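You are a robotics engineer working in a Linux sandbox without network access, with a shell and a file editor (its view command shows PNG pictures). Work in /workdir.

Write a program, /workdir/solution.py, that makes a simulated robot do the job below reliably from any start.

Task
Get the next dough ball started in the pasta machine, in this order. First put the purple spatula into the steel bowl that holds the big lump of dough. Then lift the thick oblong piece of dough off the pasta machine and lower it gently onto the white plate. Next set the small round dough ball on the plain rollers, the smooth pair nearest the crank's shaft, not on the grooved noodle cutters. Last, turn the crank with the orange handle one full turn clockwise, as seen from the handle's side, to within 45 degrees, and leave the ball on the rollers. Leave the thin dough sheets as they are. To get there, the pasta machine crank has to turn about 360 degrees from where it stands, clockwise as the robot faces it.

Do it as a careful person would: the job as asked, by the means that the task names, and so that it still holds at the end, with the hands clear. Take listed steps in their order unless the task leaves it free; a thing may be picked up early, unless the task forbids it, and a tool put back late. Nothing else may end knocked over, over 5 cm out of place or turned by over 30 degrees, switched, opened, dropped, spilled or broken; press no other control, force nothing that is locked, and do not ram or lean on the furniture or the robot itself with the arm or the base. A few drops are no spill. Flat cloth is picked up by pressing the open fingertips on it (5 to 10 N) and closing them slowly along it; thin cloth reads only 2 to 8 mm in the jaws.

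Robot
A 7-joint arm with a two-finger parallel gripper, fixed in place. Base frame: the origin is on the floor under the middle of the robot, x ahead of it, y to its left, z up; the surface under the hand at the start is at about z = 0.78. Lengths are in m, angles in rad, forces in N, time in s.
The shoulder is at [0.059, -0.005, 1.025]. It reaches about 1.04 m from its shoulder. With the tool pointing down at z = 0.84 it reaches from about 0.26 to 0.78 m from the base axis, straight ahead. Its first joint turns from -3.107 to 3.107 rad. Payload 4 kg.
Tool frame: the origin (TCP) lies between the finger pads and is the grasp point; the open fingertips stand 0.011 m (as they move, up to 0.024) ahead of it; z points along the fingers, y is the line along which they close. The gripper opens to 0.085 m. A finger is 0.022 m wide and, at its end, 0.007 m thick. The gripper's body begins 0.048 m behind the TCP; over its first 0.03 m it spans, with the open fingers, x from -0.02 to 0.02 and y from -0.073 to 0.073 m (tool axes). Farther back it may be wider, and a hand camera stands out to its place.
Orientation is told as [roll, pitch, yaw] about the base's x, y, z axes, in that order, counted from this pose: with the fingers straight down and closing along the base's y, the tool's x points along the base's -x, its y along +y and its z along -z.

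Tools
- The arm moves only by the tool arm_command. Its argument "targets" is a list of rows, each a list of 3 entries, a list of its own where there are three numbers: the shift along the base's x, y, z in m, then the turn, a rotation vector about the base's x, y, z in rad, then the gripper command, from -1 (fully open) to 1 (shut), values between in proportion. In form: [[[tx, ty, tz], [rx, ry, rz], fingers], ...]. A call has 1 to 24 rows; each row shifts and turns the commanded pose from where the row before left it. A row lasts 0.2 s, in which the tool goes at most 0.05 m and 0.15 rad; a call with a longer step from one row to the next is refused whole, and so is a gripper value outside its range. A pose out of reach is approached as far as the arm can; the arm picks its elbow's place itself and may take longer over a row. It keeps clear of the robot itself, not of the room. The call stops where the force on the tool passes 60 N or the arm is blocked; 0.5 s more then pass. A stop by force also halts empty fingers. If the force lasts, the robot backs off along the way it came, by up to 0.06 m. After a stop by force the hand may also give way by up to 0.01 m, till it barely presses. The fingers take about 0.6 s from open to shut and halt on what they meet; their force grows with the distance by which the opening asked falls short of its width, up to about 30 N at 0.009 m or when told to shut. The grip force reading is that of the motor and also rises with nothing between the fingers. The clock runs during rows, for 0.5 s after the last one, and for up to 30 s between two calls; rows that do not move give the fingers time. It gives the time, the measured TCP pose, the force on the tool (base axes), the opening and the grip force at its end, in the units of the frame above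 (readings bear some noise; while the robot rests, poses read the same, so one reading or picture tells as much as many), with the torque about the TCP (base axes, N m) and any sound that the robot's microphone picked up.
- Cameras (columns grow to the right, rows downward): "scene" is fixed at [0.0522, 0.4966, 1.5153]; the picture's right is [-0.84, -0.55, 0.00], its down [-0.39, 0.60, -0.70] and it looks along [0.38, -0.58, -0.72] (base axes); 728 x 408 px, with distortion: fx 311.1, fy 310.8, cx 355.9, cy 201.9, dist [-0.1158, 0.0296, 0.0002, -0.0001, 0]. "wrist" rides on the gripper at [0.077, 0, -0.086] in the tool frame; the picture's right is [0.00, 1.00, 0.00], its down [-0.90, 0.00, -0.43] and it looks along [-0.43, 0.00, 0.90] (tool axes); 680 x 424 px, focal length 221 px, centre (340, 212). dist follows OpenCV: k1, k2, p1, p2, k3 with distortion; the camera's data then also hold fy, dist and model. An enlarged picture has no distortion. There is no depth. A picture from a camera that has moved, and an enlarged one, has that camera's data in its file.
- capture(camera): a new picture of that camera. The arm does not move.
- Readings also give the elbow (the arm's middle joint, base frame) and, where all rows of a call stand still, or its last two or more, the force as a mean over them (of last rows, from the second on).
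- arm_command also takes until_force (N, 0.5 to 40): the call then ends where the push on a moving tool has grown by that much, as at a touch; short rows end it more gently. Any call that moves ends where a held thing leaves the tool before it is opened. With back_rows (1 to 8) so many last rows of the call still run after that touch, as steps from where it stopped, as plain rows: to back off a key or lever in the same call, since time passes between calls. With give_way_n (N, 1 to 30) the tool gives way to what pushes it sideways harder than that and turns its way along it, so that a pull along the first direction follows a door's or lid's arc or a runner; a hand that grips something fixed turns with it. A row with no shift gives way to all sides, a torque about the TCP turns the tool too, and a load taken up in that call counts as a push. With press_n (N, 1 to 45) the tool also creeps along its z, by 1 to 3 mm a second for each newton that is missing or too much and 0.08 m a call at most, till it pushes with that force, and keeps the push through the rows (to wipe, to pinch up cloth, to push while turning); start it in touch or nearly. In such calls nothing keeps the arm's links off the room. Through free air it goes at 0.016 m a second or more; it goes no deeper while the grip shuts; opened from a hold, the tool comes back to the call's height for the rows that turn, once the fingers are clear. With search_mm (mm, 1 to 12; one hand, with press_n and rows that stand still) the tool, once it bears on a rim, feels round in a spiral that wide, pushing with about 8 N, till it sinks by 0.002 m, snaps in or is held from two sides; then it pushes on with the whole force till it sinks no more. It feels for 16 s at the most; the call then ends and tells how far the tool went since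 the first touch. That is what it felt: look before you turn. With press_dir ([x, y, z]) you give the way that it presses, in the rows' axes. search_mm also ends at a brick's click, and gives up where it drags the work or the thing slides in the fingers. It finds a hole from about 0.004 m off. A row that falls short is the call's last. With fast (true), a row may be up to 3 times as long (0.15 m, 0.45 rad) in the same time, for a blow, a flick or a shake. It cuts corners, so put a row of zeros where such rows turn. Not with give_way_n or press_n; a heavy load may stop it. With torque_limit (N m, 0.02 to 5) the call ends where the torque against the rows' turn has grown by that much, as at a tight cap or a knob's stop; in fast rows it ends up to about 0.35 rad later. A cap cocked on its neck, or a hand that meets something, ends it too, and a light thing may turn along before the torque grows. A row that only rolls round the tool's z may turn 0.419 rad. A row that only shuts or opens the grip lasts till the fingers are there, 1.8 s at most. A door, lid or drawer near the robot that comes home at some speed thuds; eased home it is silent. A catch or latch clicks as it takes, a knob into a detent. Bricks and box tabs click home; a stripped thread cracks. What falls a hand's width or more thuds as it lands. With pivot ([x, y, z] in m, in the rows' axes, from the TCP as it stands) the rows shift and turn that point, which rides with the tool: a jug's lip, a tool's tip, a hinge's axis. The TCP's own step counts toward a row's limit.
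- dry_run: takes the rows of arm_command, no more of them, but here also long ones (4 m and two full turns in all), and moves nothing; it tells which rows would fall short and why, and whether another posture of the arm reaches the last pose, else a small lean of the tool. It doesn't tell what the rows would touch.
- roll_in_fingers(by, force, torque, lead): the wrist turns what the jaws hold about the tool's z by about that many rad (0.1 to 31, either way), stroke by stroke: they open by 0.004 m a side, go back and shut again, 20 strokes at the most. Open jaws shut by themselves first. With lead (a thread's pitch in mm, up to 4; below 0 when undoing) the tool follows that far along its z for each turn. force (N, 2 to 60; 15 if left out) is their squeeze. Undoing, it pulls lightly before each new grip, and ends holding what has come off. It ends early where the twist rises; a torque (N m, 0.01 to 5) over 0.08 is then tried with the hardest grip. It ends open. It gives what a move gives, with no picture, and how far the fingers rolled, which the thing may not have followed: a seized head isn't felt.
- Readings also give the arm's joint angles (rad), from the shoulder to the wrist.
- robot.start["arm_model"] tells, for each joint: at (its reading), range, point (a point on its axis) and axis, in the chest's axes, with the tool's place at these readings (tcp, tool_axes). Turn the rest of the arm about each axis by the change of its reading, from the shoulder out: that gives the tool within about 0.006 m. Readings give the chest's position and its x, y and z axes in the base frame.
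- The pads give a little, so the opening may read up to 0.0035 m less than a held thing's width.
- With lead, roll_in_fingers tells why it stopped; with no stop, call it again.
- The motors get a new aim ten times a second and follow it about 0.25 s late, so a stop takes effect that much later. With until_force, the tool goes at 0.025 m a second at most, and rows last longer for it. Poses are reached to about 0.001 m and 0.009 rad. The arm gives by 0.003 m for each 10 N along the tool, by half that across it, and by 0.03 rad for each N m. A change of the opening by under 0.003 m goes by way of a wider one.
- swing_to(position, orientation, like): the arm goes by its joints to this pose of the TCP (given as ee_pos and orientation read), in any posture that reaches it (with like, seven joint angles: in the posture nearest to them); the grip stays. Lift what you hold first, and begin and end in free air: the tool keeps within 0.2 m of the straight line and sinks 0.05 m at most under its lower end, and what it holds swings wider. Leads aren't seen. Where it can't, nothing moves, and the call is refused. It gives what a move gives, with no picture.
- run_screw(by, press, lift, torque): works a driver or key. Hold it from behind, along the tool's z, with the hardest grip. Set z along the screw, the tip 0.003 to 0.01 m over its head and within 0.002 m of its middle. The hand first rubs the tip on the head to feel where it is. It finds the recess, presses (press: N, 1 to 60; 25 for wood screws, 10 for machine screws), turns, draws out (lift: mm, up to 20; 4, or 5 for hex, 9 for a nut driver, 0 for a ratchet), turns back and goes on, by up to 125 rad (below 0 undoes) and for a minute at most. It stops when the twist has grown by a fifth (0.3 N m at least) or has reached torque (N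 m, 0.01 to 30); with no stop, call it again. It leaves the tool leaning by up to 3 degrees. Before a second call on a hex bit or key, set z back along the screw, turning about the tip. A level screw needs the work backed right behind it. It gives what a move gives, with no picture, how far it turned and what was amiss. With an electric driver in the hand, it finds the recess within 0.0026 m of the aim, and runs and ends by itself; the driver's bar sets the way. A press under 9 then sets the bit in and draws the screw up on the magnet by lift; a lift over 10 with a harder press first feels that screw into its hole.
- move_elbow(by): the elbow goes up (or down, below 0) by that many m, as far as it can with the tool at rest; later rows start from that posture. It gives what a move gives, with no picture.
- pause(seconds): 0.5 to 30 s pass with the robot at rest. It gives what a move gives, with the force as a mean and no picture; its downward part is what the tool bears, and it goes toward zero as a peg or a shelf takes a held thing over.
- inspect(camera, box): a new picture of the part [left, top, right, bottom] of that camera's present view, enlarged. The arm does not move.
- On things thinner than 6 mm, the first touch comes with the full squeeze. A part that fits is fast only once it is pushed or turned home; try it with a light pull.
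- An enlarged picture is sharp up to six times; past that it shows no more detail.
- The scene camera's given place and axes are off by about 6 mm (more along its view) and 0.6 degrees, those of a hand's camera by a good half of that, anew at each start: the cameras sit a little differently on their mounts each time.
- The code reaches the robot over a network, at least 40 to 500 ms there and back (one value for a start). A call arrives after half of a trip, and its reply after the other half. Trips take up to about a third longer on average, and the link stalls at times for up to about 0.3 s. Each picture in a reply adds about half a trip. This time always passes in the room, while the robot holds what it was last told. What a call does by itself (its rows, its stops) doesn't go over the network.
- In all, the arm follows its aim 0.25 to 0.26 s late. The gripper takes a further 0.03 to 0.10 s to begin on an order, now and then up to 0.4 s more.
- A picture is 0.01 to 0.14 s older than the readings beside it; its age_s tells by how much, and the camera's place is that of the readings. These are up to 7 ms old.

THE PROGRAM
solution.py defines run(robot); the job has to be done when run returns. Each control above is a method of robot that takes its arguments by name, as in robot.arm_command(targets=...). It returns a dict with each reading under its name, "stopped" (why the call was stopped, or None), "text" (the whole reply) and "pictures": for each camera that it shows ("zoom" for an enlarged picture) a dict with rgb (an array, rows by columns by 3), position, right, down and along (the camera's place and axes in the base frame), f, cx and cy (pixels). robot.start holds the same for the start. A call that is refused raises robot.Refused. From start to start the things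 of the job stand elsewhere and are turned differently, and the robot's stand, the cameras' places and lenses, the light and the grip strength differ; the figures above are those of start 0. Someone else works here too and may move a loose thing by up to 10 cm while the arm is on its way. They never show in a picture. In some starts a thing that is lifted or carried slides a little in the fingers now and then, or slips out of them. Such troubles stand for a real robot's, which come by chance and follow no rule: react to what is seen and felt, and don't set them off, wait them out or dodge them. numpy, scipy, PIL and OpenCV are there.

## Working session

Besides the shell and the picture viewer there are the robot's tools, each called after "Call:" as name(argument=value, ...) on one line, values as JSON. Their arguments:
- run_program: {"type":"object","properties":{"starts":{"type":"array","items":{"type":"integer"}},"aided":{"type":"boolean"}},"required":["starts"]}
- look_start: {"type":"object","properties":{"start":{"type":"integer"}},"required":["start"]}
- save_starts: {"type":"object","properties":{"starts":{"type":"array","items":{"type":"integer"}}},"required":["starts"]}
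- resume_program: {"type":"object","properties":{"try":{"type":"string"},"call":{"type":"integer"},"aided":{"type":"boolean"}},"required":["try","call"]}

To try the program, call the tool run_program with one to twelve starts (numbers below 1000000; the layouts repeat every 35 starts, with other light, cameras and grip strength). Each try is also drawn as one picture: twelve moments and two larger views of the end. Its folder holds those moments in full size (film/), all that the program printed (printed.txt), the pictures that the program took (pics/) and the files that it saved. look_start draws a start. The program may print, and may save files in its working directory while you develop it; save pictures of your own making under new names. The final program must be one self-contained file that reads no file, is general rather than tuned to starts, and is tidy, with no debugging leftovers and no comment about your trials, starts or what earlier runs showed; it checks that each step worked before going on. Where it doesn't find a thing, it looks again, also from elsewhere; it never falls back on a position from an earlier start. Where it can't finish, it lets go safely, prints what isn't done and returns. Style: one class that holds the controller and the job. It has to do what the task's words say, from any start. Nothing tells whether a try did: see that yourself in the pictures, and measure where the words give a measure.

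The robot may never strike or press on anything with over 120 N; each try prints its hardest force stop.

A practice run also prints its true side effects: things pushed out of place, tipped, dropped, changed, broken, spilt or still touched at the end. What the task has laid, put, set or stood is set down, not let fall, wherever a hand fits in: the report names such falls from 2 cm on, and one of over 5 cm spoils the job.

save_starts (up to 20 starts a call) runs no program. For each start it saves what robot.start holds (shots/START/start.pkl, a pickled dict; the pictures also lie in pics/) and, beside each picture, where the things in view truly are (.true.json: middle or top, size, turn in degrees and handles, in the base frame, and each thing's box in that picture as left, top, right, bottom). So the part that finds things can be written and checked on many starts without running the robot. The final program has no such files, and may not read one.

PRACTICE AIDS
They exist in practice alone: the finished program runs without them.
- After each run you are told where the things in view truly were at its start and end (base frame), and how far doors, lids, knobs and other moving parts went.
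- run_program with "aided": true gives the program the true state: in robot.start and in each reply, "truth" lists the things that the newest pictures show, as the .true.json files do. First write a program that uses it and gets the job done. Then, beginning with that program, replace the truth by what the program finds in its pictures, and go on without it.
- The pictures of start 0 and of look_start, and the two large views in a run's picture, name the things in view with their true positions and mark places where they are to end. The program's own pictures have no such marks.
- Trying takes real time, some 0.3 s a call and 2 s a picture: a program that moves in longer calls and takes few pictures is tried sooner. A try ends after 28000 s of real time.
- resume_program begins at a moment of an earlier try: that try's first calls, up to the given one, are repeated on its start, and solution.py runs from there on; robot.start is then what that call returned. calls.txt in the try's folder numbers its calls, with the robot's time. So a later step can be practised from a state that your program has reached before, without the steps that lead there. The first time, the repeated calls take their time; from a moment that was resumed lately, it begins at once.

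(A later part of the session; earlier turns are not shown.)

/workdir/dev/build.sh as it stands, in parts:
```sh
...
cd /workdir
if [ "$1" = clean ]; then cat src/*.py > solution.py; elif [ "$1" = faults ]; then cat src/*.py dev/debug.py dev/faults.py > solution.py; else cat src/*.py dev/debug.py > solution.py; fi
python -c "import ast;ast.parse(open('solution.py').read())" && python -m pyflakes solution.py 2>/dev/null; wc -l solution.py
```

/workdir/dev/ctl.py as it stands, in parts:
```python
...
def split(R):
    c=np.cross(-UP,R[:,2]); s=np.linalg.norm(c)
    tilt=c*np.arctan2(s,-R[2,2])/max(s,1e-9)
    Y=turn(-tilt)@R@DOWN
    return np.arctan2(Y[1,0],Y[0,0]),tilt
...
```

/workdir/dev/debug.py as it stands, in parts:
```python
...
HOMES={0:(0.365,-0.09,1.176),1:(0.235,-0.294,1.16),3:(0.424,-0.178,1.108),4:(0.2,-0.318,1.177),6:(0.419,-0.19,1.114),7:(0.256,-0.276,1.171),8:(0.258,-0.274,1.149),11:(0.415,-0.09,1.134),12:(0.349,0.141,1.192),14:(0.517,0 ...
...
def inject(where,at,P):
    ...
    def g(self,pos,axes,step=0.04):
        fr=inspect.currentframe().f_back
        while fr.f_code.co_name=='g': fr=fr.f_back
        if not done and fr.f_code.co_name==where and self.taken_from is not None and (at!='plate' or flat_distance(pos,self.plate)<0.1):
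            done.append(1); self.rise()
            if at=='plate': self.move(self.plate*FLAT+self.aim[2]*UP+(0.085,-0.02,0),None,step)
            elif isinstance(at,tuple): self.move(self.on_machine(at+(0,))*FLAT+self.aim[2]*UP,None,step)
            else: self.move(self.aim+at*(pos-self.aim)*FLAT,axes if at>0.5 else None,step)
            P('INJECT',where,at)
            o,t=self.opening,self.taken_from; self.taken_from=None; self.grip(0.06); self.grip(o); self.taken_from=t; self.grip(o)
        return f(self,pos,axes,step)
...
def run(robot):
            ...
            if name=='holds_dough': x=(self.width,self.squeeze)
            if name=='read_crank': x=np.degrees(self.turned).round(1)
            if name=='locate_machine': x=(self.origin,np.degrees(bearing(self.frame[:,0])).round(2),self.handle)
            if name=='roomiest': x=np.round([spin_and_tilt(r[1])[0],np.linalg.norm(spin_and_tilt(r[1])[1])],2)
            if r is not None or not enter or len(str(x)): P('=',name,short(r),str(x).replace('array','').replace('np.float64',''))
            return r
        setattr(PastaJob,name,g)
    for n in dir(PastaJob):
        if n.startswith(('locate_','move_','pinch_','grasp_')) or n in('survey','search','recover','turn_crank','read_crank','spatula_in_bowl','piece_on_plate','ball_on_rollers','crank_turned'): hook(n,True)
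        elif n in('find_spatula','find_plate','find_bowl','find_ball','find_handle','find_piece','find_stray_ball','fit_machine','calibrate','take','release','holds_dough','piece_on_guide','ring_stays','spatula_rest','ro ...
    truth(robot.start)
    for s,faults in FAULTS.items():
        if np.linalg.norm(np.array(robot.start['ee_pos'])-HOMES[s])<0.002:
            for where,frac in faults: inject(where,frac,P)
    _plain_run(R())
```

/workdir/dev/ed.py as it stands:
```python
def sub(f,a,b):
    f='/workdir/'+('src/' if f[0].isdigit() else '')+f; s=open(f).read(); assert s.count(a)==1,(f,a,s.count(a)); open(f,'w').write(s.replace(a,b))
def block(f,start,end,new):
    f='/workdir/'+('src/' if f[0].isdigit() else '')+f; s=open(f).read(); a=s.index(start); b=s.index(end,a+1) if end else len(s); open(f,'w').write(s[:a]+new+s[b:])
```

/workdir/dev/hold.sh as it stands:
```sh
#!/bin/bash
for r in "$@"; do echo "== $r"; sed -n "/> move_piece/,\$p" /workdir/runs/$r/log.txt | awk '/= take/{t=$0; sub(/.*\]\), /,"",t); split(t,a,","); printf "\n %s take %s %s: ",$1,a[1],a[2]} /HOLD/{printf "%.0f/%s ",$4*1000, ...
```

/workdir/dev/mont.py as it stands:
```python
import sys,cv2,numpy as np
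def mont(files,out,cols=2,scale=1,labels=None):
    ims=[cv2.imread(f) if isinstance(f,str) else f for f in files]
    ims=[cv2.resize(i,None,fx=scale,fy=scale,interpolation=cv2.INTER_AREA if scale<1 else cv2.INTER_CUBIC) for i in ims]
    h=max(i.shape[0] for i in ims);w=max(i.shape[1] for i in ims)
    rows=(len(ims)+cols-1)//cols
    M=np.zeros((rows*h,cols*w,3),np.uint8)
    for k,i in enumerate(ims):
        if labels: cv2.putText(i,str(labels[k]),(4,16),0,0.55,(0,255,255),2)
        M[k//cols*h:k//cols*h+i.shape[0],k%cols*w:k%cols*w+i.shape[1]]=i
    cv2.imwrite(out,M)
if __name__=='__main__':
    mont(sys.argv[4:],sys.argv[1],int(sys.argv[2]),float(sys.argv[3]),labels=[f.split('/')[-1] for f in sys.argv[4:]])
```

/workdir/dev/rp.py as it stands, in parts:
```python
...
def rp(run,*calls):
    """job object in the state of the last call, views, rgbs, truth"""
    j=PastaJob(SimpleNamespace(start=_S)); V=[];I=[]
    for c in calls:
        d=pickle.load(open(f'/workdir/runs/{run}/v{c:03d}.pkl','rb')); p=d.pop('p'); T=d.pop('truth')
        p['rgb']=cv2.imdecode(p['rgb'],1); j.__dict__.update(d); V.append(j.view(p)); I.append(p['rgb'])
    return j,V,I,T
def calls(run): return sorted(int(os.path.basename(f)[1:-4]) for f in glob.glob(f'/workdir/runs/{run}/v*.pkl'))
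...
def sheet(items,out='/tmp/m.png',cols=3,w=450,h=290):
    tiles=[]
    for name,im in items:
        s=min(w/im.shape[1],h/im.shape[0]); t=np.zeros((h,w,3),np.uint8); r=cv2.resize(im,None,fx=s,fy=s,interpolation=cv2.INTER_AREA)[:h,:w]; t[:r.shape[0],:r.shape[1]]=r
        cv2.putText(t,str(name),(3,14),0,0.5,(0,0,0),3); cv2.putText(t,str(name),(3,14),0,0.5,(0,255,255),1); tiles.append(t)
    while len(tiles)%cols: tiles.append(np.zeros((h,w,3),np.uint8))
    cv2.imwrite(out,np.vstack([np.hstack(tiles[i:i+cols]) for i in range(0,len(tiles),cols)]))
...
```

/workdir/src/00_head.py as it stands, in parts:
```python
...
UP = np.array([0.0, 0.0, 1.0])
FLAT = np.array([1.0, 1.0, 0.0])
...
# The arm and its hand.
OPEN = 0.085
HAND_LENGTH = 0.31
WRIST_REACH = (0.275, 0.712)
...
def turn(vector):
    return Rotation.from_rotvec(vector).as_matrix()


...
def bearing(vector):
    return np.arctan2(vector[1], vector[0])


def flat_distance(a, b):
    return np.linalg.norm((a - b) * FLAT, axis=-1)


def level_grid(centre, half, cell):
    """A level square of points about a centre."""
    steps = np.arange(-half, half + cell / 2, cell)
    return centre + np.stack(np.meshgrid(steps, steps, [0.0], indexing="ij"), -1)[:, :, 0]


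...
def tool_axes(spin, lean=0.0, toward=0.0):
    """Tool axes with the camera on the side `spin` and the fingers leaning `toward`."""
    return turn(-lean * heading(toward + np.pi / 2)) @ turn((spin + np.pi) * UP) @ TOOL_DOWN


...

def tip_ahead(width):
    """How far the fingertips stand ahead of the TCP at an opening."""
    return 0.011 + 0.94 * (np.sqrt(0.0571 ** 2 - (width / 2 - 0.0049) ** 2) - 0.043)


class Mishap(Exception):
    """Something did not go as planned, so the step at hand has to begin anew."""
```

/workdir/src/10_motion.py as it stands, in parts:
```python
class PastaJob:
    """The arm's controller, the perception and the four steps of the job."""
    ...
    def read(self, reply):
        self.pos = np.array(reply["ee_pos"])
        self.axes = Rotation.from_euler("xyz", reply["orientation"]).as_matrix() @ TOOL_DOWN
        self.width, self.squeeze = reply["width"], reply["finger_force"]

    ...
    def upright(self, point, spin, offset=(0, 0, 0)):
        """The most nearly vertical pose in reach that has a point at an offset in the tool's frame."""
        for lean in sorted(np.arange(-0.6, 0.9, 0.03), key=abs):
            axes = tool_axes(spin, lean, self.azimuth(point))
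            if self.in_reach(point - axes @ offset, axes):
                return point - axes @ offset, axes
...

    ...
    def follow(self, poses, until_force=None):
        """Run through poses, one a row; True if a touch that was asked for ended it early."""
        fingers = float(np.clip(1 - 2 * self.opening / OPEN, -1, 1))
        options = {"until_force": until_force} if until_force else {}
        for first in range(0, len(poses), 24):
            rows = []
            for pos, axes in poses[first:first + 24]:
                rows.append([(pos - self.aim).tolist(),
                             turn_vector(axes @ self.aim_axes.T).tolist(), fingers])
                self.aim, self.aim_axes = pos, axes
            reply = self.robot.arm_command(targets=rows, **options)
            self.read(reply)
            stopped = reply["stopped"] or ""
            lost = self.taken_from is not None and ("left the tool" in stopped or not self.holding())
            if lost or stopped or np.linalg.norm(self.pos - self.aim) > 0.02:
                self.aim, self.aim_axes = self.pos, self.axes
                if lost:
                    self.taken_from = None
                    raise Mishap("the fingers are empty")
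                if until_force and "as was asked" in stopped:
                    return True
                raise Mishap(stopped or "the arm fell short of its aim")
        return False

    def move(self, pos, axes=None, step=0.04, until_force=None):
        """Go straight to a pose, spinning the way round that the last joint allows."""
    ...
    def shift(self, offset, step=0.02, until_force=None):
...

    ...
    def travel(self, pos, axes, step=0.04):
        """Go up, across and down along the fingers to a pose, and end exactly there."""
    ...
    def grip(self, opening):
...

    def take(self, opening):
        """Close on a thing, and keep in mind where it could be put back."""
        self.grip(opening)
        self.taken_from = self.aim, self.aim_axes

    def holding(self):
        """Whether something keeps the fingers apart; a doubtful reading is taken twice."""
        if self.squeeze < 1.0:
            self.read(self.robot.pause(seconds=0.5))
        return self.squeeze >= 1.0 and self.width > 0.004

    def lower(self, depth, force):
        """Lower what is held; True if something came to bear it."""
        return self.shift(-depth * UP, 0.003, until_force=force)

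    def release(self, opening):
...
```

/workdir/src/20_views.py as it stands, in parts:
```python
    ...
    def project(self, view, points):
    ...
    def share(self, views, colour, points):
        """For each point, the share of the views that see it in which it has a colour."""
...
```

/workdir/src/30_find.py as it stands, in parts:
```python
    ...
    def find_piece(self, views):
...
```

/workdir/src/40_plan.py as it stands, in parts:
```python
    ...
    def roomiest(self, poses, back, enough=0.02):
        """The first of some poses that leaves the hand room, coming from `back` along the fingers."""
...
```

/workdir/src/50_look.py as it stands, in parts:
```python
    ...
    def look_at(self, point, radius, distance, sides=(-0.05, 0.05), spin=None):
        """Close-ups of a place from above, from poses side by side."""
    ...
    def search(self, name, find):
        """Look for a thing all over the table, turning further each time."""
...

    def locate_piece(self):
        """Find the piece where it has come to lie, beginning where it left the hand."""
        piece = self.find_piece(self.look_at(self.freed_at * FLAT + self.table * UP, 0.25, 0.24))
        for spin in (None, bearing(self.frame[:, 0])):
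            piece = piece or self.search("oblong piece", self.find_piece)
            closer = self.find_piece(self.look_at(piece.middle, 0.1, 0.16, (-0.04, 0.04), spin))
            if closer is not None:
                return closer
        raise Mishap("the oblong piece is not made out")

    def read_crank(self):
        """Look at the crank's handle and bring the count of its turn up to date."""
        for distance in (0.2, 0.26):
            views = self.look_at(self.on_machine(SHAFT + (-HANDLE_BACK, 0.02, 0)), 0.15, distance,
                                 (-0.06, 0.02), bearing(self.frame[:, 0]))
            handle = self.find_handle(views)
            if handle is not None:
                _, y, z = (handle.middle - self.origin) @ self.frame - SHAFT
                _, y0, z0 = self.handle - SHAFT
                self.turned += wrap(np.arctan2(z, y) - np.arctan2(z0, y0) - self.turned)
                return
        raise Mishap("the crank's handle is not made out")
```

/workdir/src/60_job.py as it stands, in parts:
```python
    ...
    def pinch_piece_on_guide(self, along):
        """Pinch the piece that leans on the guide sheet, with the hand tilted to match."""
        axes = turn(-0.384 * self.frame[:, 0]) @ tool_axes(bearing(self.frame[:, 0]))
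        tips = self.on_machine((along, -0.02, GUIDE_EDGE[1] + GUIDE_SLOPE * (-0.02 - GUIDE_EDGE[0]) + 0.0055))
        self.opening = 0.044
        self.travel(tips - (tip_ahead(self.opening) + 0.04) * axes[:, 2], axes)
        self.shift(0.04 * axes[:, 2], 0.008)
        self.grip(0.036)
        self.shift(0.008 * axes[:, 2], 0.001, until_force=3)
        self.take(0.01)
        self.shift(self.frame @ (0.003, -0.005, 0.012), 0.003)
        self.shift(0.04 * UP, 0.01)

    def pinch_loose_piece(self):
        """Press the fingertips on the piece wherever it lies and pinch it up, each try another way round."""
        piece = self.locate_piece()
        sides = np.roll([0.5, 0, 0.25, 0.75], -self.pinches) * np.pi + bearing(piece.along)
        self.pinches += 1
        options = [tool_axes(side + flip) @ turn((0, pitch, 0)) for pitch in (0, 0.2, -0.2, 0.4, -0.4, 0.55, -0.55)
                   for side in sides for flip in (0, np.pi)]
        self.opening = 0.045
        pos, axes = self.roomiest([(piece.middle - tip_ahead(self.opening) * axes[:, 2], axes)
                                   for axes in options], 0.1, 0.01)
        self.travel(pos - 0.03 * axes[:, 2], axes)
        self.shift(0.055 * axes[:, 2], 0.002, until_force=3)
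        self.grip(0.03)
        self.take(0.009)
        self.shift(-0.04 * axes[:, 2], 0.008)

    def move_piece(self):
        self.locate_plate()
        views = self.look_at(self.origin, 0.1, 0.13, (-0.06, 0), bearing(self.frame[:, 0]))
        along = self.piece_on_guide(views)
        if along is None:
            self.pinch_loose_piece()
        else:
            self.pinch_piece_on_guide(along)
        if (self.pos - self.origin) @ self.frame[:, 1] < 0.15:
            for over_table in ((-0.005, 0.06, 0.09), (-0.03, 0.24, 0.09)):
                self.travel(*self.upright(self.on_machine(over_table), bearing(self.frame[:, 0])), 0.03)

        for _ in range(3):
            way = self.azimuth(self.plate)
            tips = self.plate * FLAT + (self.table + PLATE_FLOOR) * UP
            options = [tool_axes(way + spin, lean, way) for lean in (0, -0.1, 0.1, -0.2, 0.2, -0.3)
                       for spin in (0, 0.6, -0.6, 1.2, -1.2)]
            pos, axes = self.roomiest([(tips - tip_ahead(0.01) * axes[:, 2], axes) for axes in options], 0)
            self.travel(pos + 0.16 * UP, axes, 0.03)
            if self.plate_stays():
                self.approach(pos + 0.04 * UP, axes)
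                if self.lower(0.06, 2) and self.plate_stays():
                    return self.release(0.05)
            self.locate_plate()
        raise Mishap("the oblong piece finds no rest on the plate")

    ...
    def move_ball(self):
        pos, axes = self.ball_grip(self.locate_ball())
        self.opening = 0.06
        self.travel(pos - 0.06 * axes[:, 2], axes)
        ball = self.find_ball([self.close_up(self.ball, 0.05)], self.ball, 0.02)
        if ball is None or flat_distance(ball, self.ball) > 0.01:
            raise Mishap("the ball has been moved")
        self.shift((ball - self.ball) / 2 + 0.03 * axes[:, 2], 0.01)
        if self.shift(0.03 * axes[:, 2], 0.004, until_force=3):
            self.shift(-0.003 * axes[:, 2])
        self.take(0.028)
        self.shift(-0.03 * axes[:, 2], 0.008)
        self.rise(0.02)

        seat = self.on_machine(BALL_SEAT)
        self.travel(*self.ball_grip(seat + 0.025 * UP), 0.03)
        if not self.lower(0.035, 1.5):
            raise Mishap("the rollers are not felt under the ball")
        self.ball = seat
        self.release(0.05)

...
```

Call:
run_program(starts=[0,3,6,7], aided=true)

```text
start 0: the program ran to its end; ended at 140 s after 85 calls; force stops 0; side effects: none; picture: runs/019_start0/film.png
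truly, at the start (base frame, m): purple spatula middle [0.599, -0.142, 0.784], turned 69.0 degrees; floury dough bowl middle [0.646, 0.18, 0.827], turned 153.0 degrees; flattened dough piece middle [0.532, -0.397, 0.901]; side plate middle [0.329, 0.061, 0.79], turned -25.0 degrees; dough ball middle [0.864, 0.057, 0.795]; pasta machine rollers top [0.566, -0.384, 0.893], turned -93.0 degrees; pasta machine crank middle [0.503, -0.345, 0.871], turned to -0.0 degrees (shut 0.0, open 360.0)
truly, at the end (base frame, m): purple spatula middle [0.599, -0.142, 0.784], turned 69.0 degrees; floury dough bowl middle [0.646, 0.18, 0.827], turned 153.0 degrees; flattened dough piece middle [0.329, 0.072, 0.793]; side plate middle [0.329, 0.061, 0.79], turned -25.0 degrees; dough ball middle [0.568, -0.384, 0.912]; pasta machine rollers top [0.566, -0.384, 0.893], turned -93.0 degrees; pasta machine crank middle [0.503, -0.345, 0.871], turned to -0.3 degrees (shut 0.0, open 360.0); plain roller middle [0.566, -0.398, 0.88], turned to -0.3 degrees (shut 0.0, open 360.0); dough sheet middle [0.676, -0.135, 0.782]; left wide noodle roller middle [0.563, -0.45, 0.887], turned to 0.0 degrees (shut 0.0, open 360.0); dough sheet middle [0.74, -0.136, 0.782]; right wide noodle roller middle [0.562, -0.467, 0.887], turned to 0.0 degrees (shut 0.0, open 360.0); left fine noodle roller middle [0.561, -0.485, 0.887], turned to 0.0 degrees (shut 0.0, open 360.0); right fine noodle roller middle [0.56, -0.502, 0.887], turned to 0.0 degrees (shut 0.0, open 360.0); dough lump middle [0.657, 0.166, 0.827]; dough sheet middle [0.804, -0.126, 0.782]
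truly, parts that move: pasta machine crank turns from 0 (shut) to 360 (open) degrees: -0 at the start, -0.3 to -0 on the way, -0.3 at the end; plain roller turns from 0 (shut) to 360 (open) degrees: -0 at the start, -0.3 to -0 on the way, -0.3 at the end; left wide noodle roller turns from 0 (shut) to 360 (open) degrees: 0 at the start, 0 to 0 on the way, 0 at the end; right wide noodle roller turns from 0 (shut) to 360 (open) degrees: 0 at the start, 0 to 0 on the way, 0 at the end; thickness dial turns from 0 (shut) to 270 (open) degrees: 45 at the start, 45 to 45 on the way, 45 at the end; left fine noodle roller turns from 0 (shut) to 360 (open) degrees: 0 at the start, 0 to 0 on the way, 0 at the end; right fine noodle roller turns from 0 (shut) to 360 (open) degrees: 0 at the start, 0 to 0 on the way, 0 at the end
The job is done.

start 3: the program ran to its end; ended at 137 s after 88 calls; force stops 0; side effects: none; picture: runs/019_start3/film.png
truly, at the start (base frame, m): purple spatula middle [0.536, -0.233, 0.784], turned -83.0 degrees; floury dough bowl middle [0.629, 0.109, 0.827], turned 107.0 degrees; flattened dough piece middle [0.532, -0.447, 0.901]; side plate middle [0.289, 0.089, 0.79], turned -179.0 degrees; dough ball middle [0.864, 0.007, 0.795]; pasta machine rollers top [0.566, -0.434, 0.893], turned -93.0 degrees; pasta machine crank middle [0.503, -0.395, 0.871], turned to -0.0 degrees (shut 0.0, open 360.0); plain roller middle [0.566, -0.448, 0.88], turned to -0.0 degrees (shut 0.0, open 360.0); dough sheet middle [0.676, -0.185, 0.782]; left wide noodle roller middle [0.563, -0.5, 0.887], turned to 0.0 degrees (shut 0.0, open 360.0); thickness dial middle [0.668, -0.436, 0.88], turned to 45.0 degrees (shut 0.0,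 open 270.0); right wide noodle roller middle [0.562, -0.517, 0.887], turned to 0.0 degrees (shut 0.0, open 360.0); dough lump middle [0.627, 0.092, 0.827]; left fine noodle roller middle [0.561, -0.535, 0.887], turned to 0.0 degrees (shut 0.0, open 360.0)
truly, at the end (base frame, m): purple spatula middle [0.536, -0.233, 0.784], turned -83.0 degrees; floury dough bowl middle [0.629, 0.109, 0.827], turned 107.0 degrees; flattened dough piece middle [0.292, 0.095, 0.793]; side plate middle [0.289, 0.089, 0.79], turned -179.0 degrees; dough ball middle [0.568, -0.432, 0.913]; pasta machine rollers top [0.566, -0.434, 0.893], turned -93.0 degrees; pasta machine crank middle [0.503, -0.395, 0.871], turned to -0.3 degrees (shut 0.0, open 360.0); dough lump middle [0.627, 0.092, 0.827]; dough sheet middle [0.676, -0.185, 0.782]; dough sheet middle [0.74, -0.186, 0.782]; plain roller middle [0.566, -0.448, 0.88], turned to -0.3 degrees (shut 0.0, open 360.0); dough sheet middle [0.804, -0.176, 0.782]; left wide noodle roller middle [0.563, -0.5, 0.887], turned to 0.0 degrees (shut 0.0, open 360.0)
truly, parts that move: pasta machine crank turns from 0 (shut) to 360 (open) degrees: -0 at the start, -0.3 to -0 on the way, -0.3 at the end; plain roller turns from 0 (shut) to 360 (open) degrees: -0 at the start, -0.3 to -0 on the way, -0.3 at the end; left wide noodle roller turns from 0 (shut) to 360 (open) degrees: 0 at the start, 0 to 0 on the way, 0 at the end; thickness dial turns from 0 (shut) to 270 (open) degrees: 45 at the start, 45 to 45 on the way, 45 at the end; right wide noodle roller turns from 0 (shut) to 360 (open) degrees: 0 at the start, 0 to 0 on the way, 0 at the end; left fine noodle roller turns from 0 (shut) to 360 (open) degrees: 0 at the start, 0 to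 0 on the way, 0 at the end; right fine noodle roller turns from 0 (shut) to 360 (open) degrees: 0 at the start, 0 to 0 on the way, 0 at the end
The job is done.

start 6: the program ran to its end; ended at 199 s after 120 calls; force stops 0; side effects: none; picture: runs/019_start6/film.png
truly, at the start (base frame, m): purple spatula middle [0.533, -0.216, 0.784], turned 88.0 degrees; floury dough bowl middle [0.649, 0.142, 0.827], turned 10.0 degrees; flattened dough piece middle [0.532, -0.447, 0.901]; side plate middle [0.304, -0.109, 0.79], turned 158.0 degrees; dough ball middle [0.864, 0.007, 0.795]; pasta machine rollers top [0.566, -0.434, 0.893], turned -93.0 degrees; pasta machine crank middle [0.503, -0.395, 0.871], turned to -0.0 degrees (shut 0.0, open 360.0); plain roller middle [0.566, -0.448, 0.88], turned to -0.0 degrees (shut 0.0, open 360.0); left wide noodle roller middle [0.563, -0.5, 0.887], turned to 0.0 degrees (shut 0.0, open 360.0); dough sheet middle [0.676, -0.185, 0.782]; thickness dial middle [0.668, -0.436, 0.88], turned to 45.0 degrees (shut 0.0, open 270.0); right wide noodle roller middle [0.562, -0.517, 0.887], turned to 0.0 degrees (shut 0.0, open 360.0); left fine noodle roller middle [0.561, -0.535, 0.887], turned to 0.0 degrees (shut 0.0, open 360.0)
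truly, at the end (base frame, m): purple spatula middle [0.533, -0.216, 0.784], turned 88.0 degrees; floury dough bowl middle [0.649, 0.142, 0.827], turned 10.0 degrees; flattened dough piece middle [0.307, -0.112, 0.794]; side plate middle [0.304, -0.109, 0.79], turned 158.0 degrees; dough ball middle [0.569, -0.427, 0.916]; pasta machine rollers top [0.566, -0.434, 0.893], turned -93.0 degrees; pasta machine crank middle [0.503, -0.395, 0.871], turned to -0.3 degrees (shut 0.0, open 360.0); plain roller middle [0.566, -0.448, 0.88], turned to -0.3 degrees (shut 0.0, open 360.0); dough sheet middle [0.676, -0.185, 0.782]; left wide noodle roller middle [0.563, -0.5, 0.887], turned to 0.0 degrees (shut 0.0, open 360.0); right wide noodle roller middle [0.562, -0.517, 0.887], turned to 0.0 degrees (shut 0.0, open 360.0); left fine noodle roller middle [0.561, -0.535, 0.887], turned to 0.0 degrees (shut 0.0, open 360.0); dough sheet middle [0.74, -0.186, 0.782]; right fine noodle roller middle [0.56, -0.552, 0.887], turned to 0.0 degrees (shut 0.0, open 360.0); baking powder lid middle [0.75, -0.485, 0.884], turned 100.0 degrees; dough sheet middle [0.804, -0.176, 0.782]
truly, parts that move: pasta machine crank turns from 0 (shut) to 360 (open) degrees: -0 at the start, -0.3 to -0 on the way, -0.3 at the end; plain roller turns from 0 (shut) to 360 (open) degrees: -0 at the start, -0.3 to -0 on the way, -0.3 at the end; left wide noodle roller turns from 0 (shut) to 360 (open) degrees: 0 at the start, 0 to 0 on the way, 0 at the end; thickness dial turns from 0 (shut) to 270 (open) degrees: 45 at the start, 45 to 45 on the way, 45 at the end; right wide noodle roller turns from 0 (shut) to 360 (open) degrees: 0 at the start, 0 to 0 on the way, 0 at the end; left fine noodle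 roller turns from 0 (shut) to 360 (open) degrees: 0 at the start, 0 to 0 on the way, 0 at the end; right fine noodle roller turns from 0 (shut) to 360 (open) degrees: 0 at the start, 0 to 0 on the way, 0 at the end
Starting over: the fingers are empty.
Starting over: the ball has been moved.
The job is done.

start 7: the program ran to its end; ended at 126 s after 83 calls; force stops 0; side effects: none; picture: runs/019_start7/film.png
truly, at the start (base frame, m): purple spatula middle [0.532, -0.083, 0.784], turned 61.0 degrees; floury dough bowl middle [0.608, 0.208, 0.827], turned -90.0 degrees; flattened dough piece middle [0.532, -0.397, 0.901]; side plate middle [0.299, 0.035, 0.79], turned -69.0 degrees; dough ball middle [0.864, 0.057, 0.795]; pasta machine rollers top [0.566, -0.384, 0.893], turned -93.0 degrees; pasta machine crank middle [0.503, -0.345, 0.871], turned to -0.0 degrees (shut 0.0, open 360.0); plain roller middle [0.566, -0.398, 0.88], turned to -0.0 degrees (shut 0.0, open 360.0)
truly, at the end (base frame, m): purple spatula middle [0.532, -0.083, 0.784], turned 61.0 degrees; floury dough bowl middle [0.608, 0.208, 0.827], turned -90.0 degrees; flattened dough piece middle [0.302, 0.048, 0.794]; side plate middle [0.299, 0.035, 0.79], turned -69.0 degrees; dough ball middle [0.567, -0.382, 0.918]; pasta machine rollers top [0.566, -0.384, 0.893], turned -93.0 degrees; pasta machine crank middle [0.503, -0.345, 0.871], turned to -0.5 degrees (shut 0.0, open 360.0); dough sheet middle [0.676, -0.135, 0.782]; plain roller middle [0.566, -0.398, 0.88], turned to -0.5 degrees (shut 0.0, open 360.0); dough sheet middle [0.74, -0.136, 0.782]; left wide noodle roller middle [0.563, -0.45, 0.887], turned to 0.0 degrees (shut 0.0, open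 360.0); right wide noodle roller middle [0.562, -0.467, 0.887], turned to 0.0 degrees (shut 0.0, open 360.0); left fine noodle roller middle [0.561, -0.485, 0.887], turned to 0.0 degrees (shut 0.0, open 360.0); dough sheet middle [0.804, -0.126, 0.782]; dough lump middle [0.616, 0.224, 0.827]; right fine noodle roller middle [0.56, -0.502, 0.887], turned to 0.0 degrees (shut 0.0, open 360.0)
truly, parts that move: pasta machine crank turns from 0 (shut) to 360 (open) degrees: -0 at the start, -0.5 to -0 on the way, -0.5 at the end; plain roller turns from 0 (shut) to 360 (open) degrees: -0 at the start, -0.5 to -0 on the way, -0.5 at the end; thickness dial turns from 0 (shut) to 270 (open) degrees: 45 at the start, 45 to 45 on the way, 45 at the end; left wide noodle roller turns from 0 (shut) to 360 (open) degrees: 0 at the start, 0 to 0 on the way, 0 at the end; right wide noodle roller turns from 0 (shut) to 360 (open) degrees: 0 at the start, 0 to 0 on the way, 0 at the end; left fine noodle roller turns from 0 (shut) to 360 (open) degrees: 0 at the start, 0 to 0 on the way, 0 at the end; right fine noodle roller turns from 0 (shut) to 360 (open) degrees: 0 at the start, 0 to 0 on the way, 0 at the end
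The job is done.
```

```bash
cd /workdir; W=260 dev/hold.sh 019_start{0,3,6,7}; cat > /tmp/t.py <<'E'
import sys; sys.path.insert(0,'/workdir/dev')
from rp import *
import re
it=[]
for s in (0,3,6,7):
    run=f'019_start{s}'; L=open(f'/workdir/runs/{run}/log.txt').read().splitlines()
    takes=[int(l.split()[0]) for l in L if '= take' in l]
    pl=[int(l.split()[0]) for l in L if '= piece_on_plate' in l][-1]
    cs=calls(run)
    for c in (takes[0],pl,takes[-1],cs[-1]):
        c=min(cs,key=lambda k:abs(k-c)); j,V,I,T=rp(run,c); im=I[0][...,::-1]
        if c==pl:
            u,v=j.project(V[0],j.plate).astype(int); im=im[max(v-110,0):v+110,max(u-150,0):u+150]
        it.append((f'{s}:{c}',im))
sheet(it,cols=4,w=340,h=240)
E
python /tmp/t.py
```

```text
== 019_start0

     28 piece_on_guide -0.0390  (z.902) 
 36 take 0.0081  None: 7/3.2 (z.911) 7/3.1 (z.952) 7/3.2 (z.946) 7/2.6 (z.946) 
     40 roomiest ([0.3289 0.0614 0.8109] <(3, 3)>) [0.24 0. ] 7/2.7 (z.948) 7/2.7 (z.828) 7/2.5 7/2.9 7/2.6 (z.795) (z.793) REL 
     56 roomiest ([0.859 0.0595 0.8078] <(3, 3)>) [0.08 0.35] (z.796) 
 64 take 0.0262  None: 26/2.4 (z.824) 25/2.6 (z.956) 25/2.0 (z.955) 25/2.0 (z.934) 25/2.1 25/1.6 (z.914) REL 

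== 019_start3

     28 piece_on_guide -0.0380  (z.904) 
 37 take 0.0058  None: 5/8.4 (z.912) 5/7.3 (z.95) 5/4.4 (z.946) 5/4.2 5/4.2 (z.945) 5/4.4 
     43 roomiest ([0.2913 0.0903 0.8114] <(3, 3)>) [0.39 0.1 ] 5/4.2 (z.946) 5/4.3 (z.826) 5/3.9 5/4.7 (z.797) (z.793) REL 
     58 roomiest ([0.8587 0.0098 0.8102] <(3, 3)>) [0.02 0.35] 
 66 take 0.0232  None: 23/3.2 (z.823) 23/2.6 (z.954) 23/2.0 (z.952) 23/2.2 (z.93) 23/1.9 23/2.2 23/2.2 (z.914) REL 

== 019_start6

     28 piece_on_guide -0.0380  (z.904) 
 37 take 0.0041  None: 4/14.3 (z.913) 4/13.2 (z.951) 4/12.9 (z.945) 4/13.5 (z.945) 
     41 roomiest ([ 0.3036 -0.1087 0.8114] <(3, 3)>) [-0.4 0. ] 3/12.4 (z.946) 3/13.1 (z.826) 3/12.5 3/12.6 3/12.6 (z.797) (z.794) REL 
     57 roomiest ([0.8586 0.009 0.8092] <(3, 3)>) [0.02 0.35] (z.797) 
 66 take 0.0186  None: 19/0.2 (z.827) LEFT 18/0.2 (z.798) REL 
     80 roomiest ([0.845 0.008 0.8094] <(3, 3)>) [0.02 0.3 ] 
 89 take 0.0184  None: 18/1.3 (z.827) 18/1.3 (z.957) 18/1.1 (z.957) 18/1.0 (z.936) 18/1.4 18/1.1 (z.916) REL REL 

== 019_start7

     28 piece_on_guide -0.0380  (z.902) 
 36 take 0.0061  None: 4/19.8 (z.911) 3/19.7 (z.949) 3/19.7 (z.942) 3/19.6 (z.941) 
     40 roomiest ([0.2999 0.0343 0.8098] <(3, 3)>) [0.16 0.1 ] 3/19.8 (z.941) 3/19.5 (z.821) 3/19.7 (z.796) (z.794) REL 
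     54 roomiest ([0.8579 0.0583 0.8065] <(3, 3)>) [0.08 0.35] (z.798) 
 62 take 0.0153  None: 14/6.3 (z.825) 14/5.9 (z.959) 14/5.8 (z.956) 13/5.2 (z.935) 13/5.7 13/5.3 (z.922) (z.918) REL 
```

View /tmp/m.png

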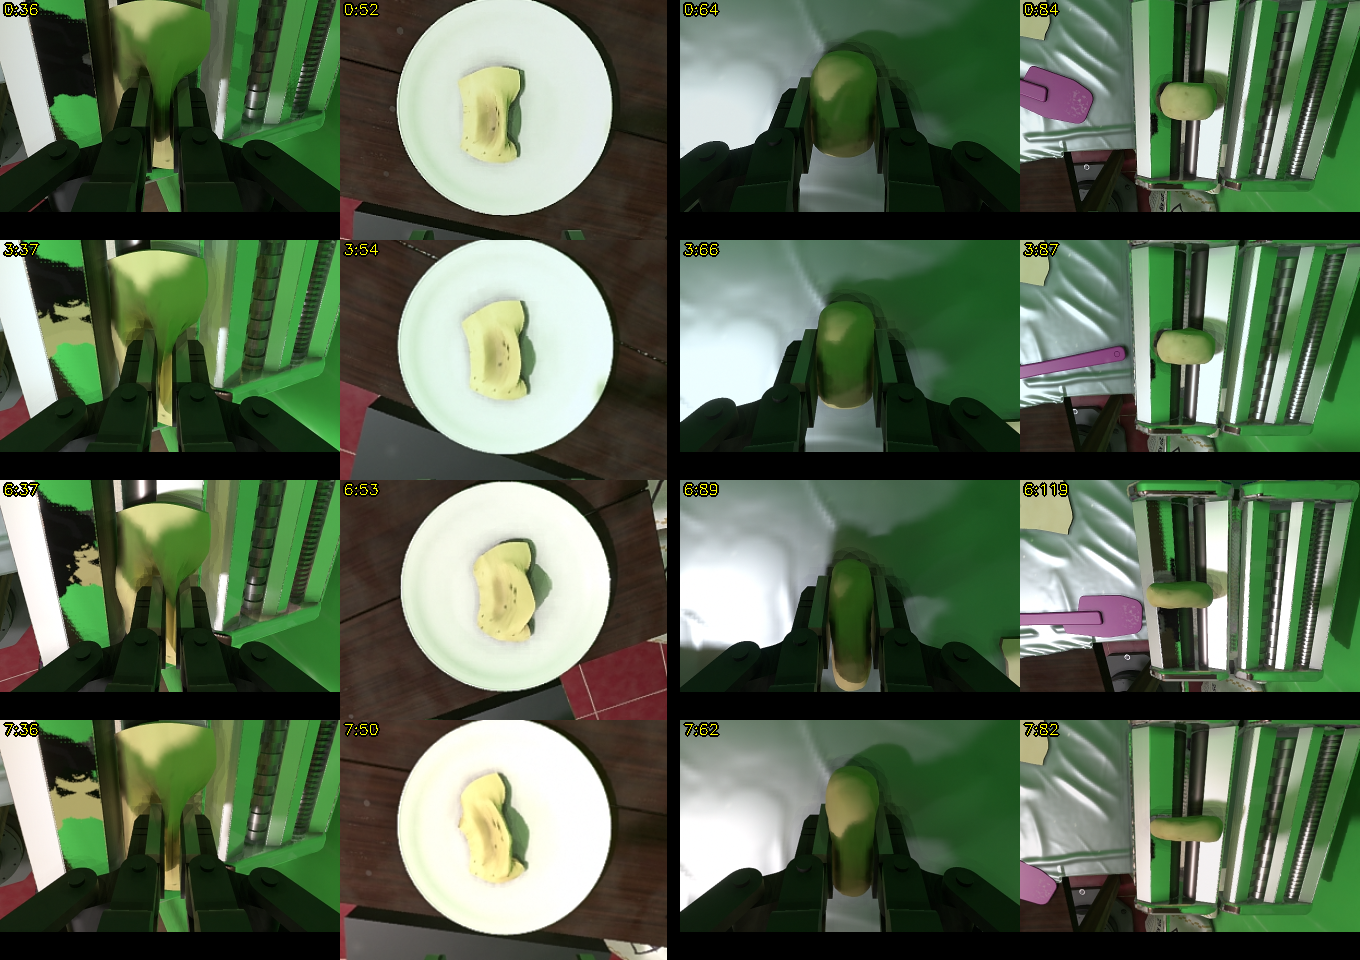

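```bash
cd /workdir; cat > /tmp/e3.py <<'E'
import sys; sys.path.insert(0,'/workdir/dev')
from ed import *
block('10_motion.py','    def take(self','    def lower(self','''    def take(self, opening):
        """Close on a thing, see that it is held, and keep in mind where it could be put back."""
        self.grip(opening)
        self.taken_from = self.aim, self.aim_axes
        self.grip(opening)

    def holding(self):
        """Whether something keeps the fingers apart. Dough gives way, so a slack grip is tightened."""
        for _ in range(2):
            if self.squeeze < 0.9 and self.opening > 2 * NIP:
                self.opening -= NIP
                self.read(self.robot.arm_command(targets=[[[0, 0, 0], [0, 0, 0], fingers(self.opening)]]))
        return self.squeeze >= 0.9 and (self.opening > 0 or self.width > NIP)

''')
sub('10_motion.py','''        fingers = float(np.clip(1 - 2 * self.opening / OPEN, -1, 1))
''','')
sub('10_motion.py','.tolist(), fingers])','.tolist(), fingers(self.opening)])')
sub('00_head.py','OPEN = 0.085\n','OPEN, NIP = 0.085, 0.0035\n')
sub('00_head.py','def tip_ahead(width)','''def fingers(opening):
    """The gripper command for an opening."""
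    return float(np.clip(1 - 2 * opening / OPEN, -1, 1))


def tip_ahead(width)''')
sub('60_job.py','        self.take(0.01)\n','        self.take(NIP)\n')
sub('60_job.py','self.take(0.028)','self.take(0.027)')
block('50_look.py','    def locate_piece','    def read_crank','''    def locate_piece(self):
        """The piece's middle and long direction where it has come to lie; steel may mirror or hide it."""
        piece = self.find_piece(self.look_at(self.freed_at * FLAT + self.table * UP, 0.25, 0.24))
        piece = piece or self.search("oblong piece", self.find_piece)
        views = self.look_at(piece.middle, 0.11, 0.16, (-0.04, 0.04), bearing(self.frame[:, 0]))
        middle = (self.find_piece(views) or piece).middle
        if middle[2] < self.table + 0.08:
            middle = middle * FLAT + (self.table + 0.01) * UP
        grid = level_grid(middle, 0.07, 0.002)
        labels, _ = ndimage.label(ndimage.binary_closing(self.share(views, "dough", grid) > 0.75))
        near = labels[(labels > 0) & (flat_distance(grid, middle) < 0.02)]
        points = grid[labels == np.bincount(near).argmax()] if len(near) else []
        if not 0.0008 < len(points) * 0.002 ** 2 < 0.005:
            raise Mishap("the oblong piece is not made out")
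        return points.mean(0), np.linalg.eigh(np.cov(points.T))[1][:, 2]

''')
block('60_job.py','    def pinch_loose_piece','    def move_piece','''    def pinch_loose_piece(self):
        """Press the fingertips on the piece wherever it lies and pinch it up, each try another way round."""
        middle, along = self.locate_piece()
        sides = np.roll(self.SIDES, -self.pinches) * np.pi + bearing(along)
        self.pinches += 1
        options = [tool_axes(side + flip) @ turn((0, pitch, 0)) for pitch in (0, 0.2, -0.2, 0.4, -0.4, 0.55, -0.55)
                   for side in sides for flip in (0, np.pi)]
        self.opening = self.SPAN
        pos, axes = self.roomiest([(middle - tip_ahead(self.opening) * axes[:, 2], axes)
                                   for axes in options], 0.1, 0.01)
        self.travel(pos - 0.03 * axes[:, 2], axes)
        self.shift(0.046 * axes[:, 2], 0.002, until_force=3)
        if self.PRESS:
            rows = [[[0, 0, 0], [0, 0, 0], fingers(o)] for o in np.linspace(self.opening, NIP, 9)]
            self.read(self.robot.arm_command(targets=rows, press_n=self.PRESS))
            self.aim = self.pos
        else:
            self.shift(-self.BACK * axes[:, 2])
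            self.grip(0.03)
        self.take(NIP)
        self.shift(-0.04 * axes[:, 2], 0.008)

''')
sub('dev/debug.py','''done=[]''','''done=[]; ats=at if isinstance(at,list) else [at]''')
sub('dev/debug.py','''        if not done and fr.f_code''','''        at=ats[min(len(done),len(ats)-1)]
        if len(done)<len(ats) and fr.f_code''')
sub('dev/debug.py','''            if at=='plate':''','''            if where=='move_piece': self.move(*self.upright(self.aim,bearing(self.frame[:,0]))); self.pinches=0
            if at=='plate':''')
sub('dev/debug.py',"'find_piece',","'find_piece','locate_piece',")
sub('dev/debug.py',"n.startswith(('locate_','move_'","n!='locate_piece' and n.startswith(('locate_','move_'")
E
python /tmp/e3.py; sed -i 's/|= find_piece|/|= locate_piece|/; s/\/= find_piece|/\/= locate_piece|/' dev/hold.sh
cat > dev/faults.py <<'E'

D1=[(-0.02,0.025),(-0.01,0.06),(-0.02,0.14)]
D2=[(-0.01,0.06),(-0.02,0.14),(-0.02,0.025)]
FAULTS={0:[('move_piece',D1)],3:[('move_piece',D1)],4:[('move_piece',D1)],7:[('move_piece',D2)],11:[('move_piece',D2)],14:[('move_piece',D2)]}
TRIES=9
PastaJob.move_spatula=lambda self:None
PastaJob.spatula_in_bowl=lambda self:setattr(self,'freed_at',np.zeros(3)) or True
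PastaJob.turn_crank=PastaJob.move_ball=lambda self:None
PastaJob.crank_turned=PastaJob.ball_on_rollers=lambda self:True
def which(self):
    return [s for s in HOMES if np.linalg.norm(np.array(self.robot.start['ee_pos'])-HOMES[s])<0.002][0]
_init=PastaJob.__init__
def init(self,robot):
    _init(self,robot)
    v={0:0,7:0,3:1,11:1,4:2,14:2}[which(self)]
    self.SIDES,self.SPAN,self.PRESS,self.BACK=[([0.5,0,0.25,0.75],0.05,0,0),([0.5,0,0.25,0.75],0.05,6,0),([0,0.5,0.25,0.75],0.058,0,0.002)][v]
PastaJob.__init__=init
E
dev/build.sh faults
```

```text
1299 solution.py
```

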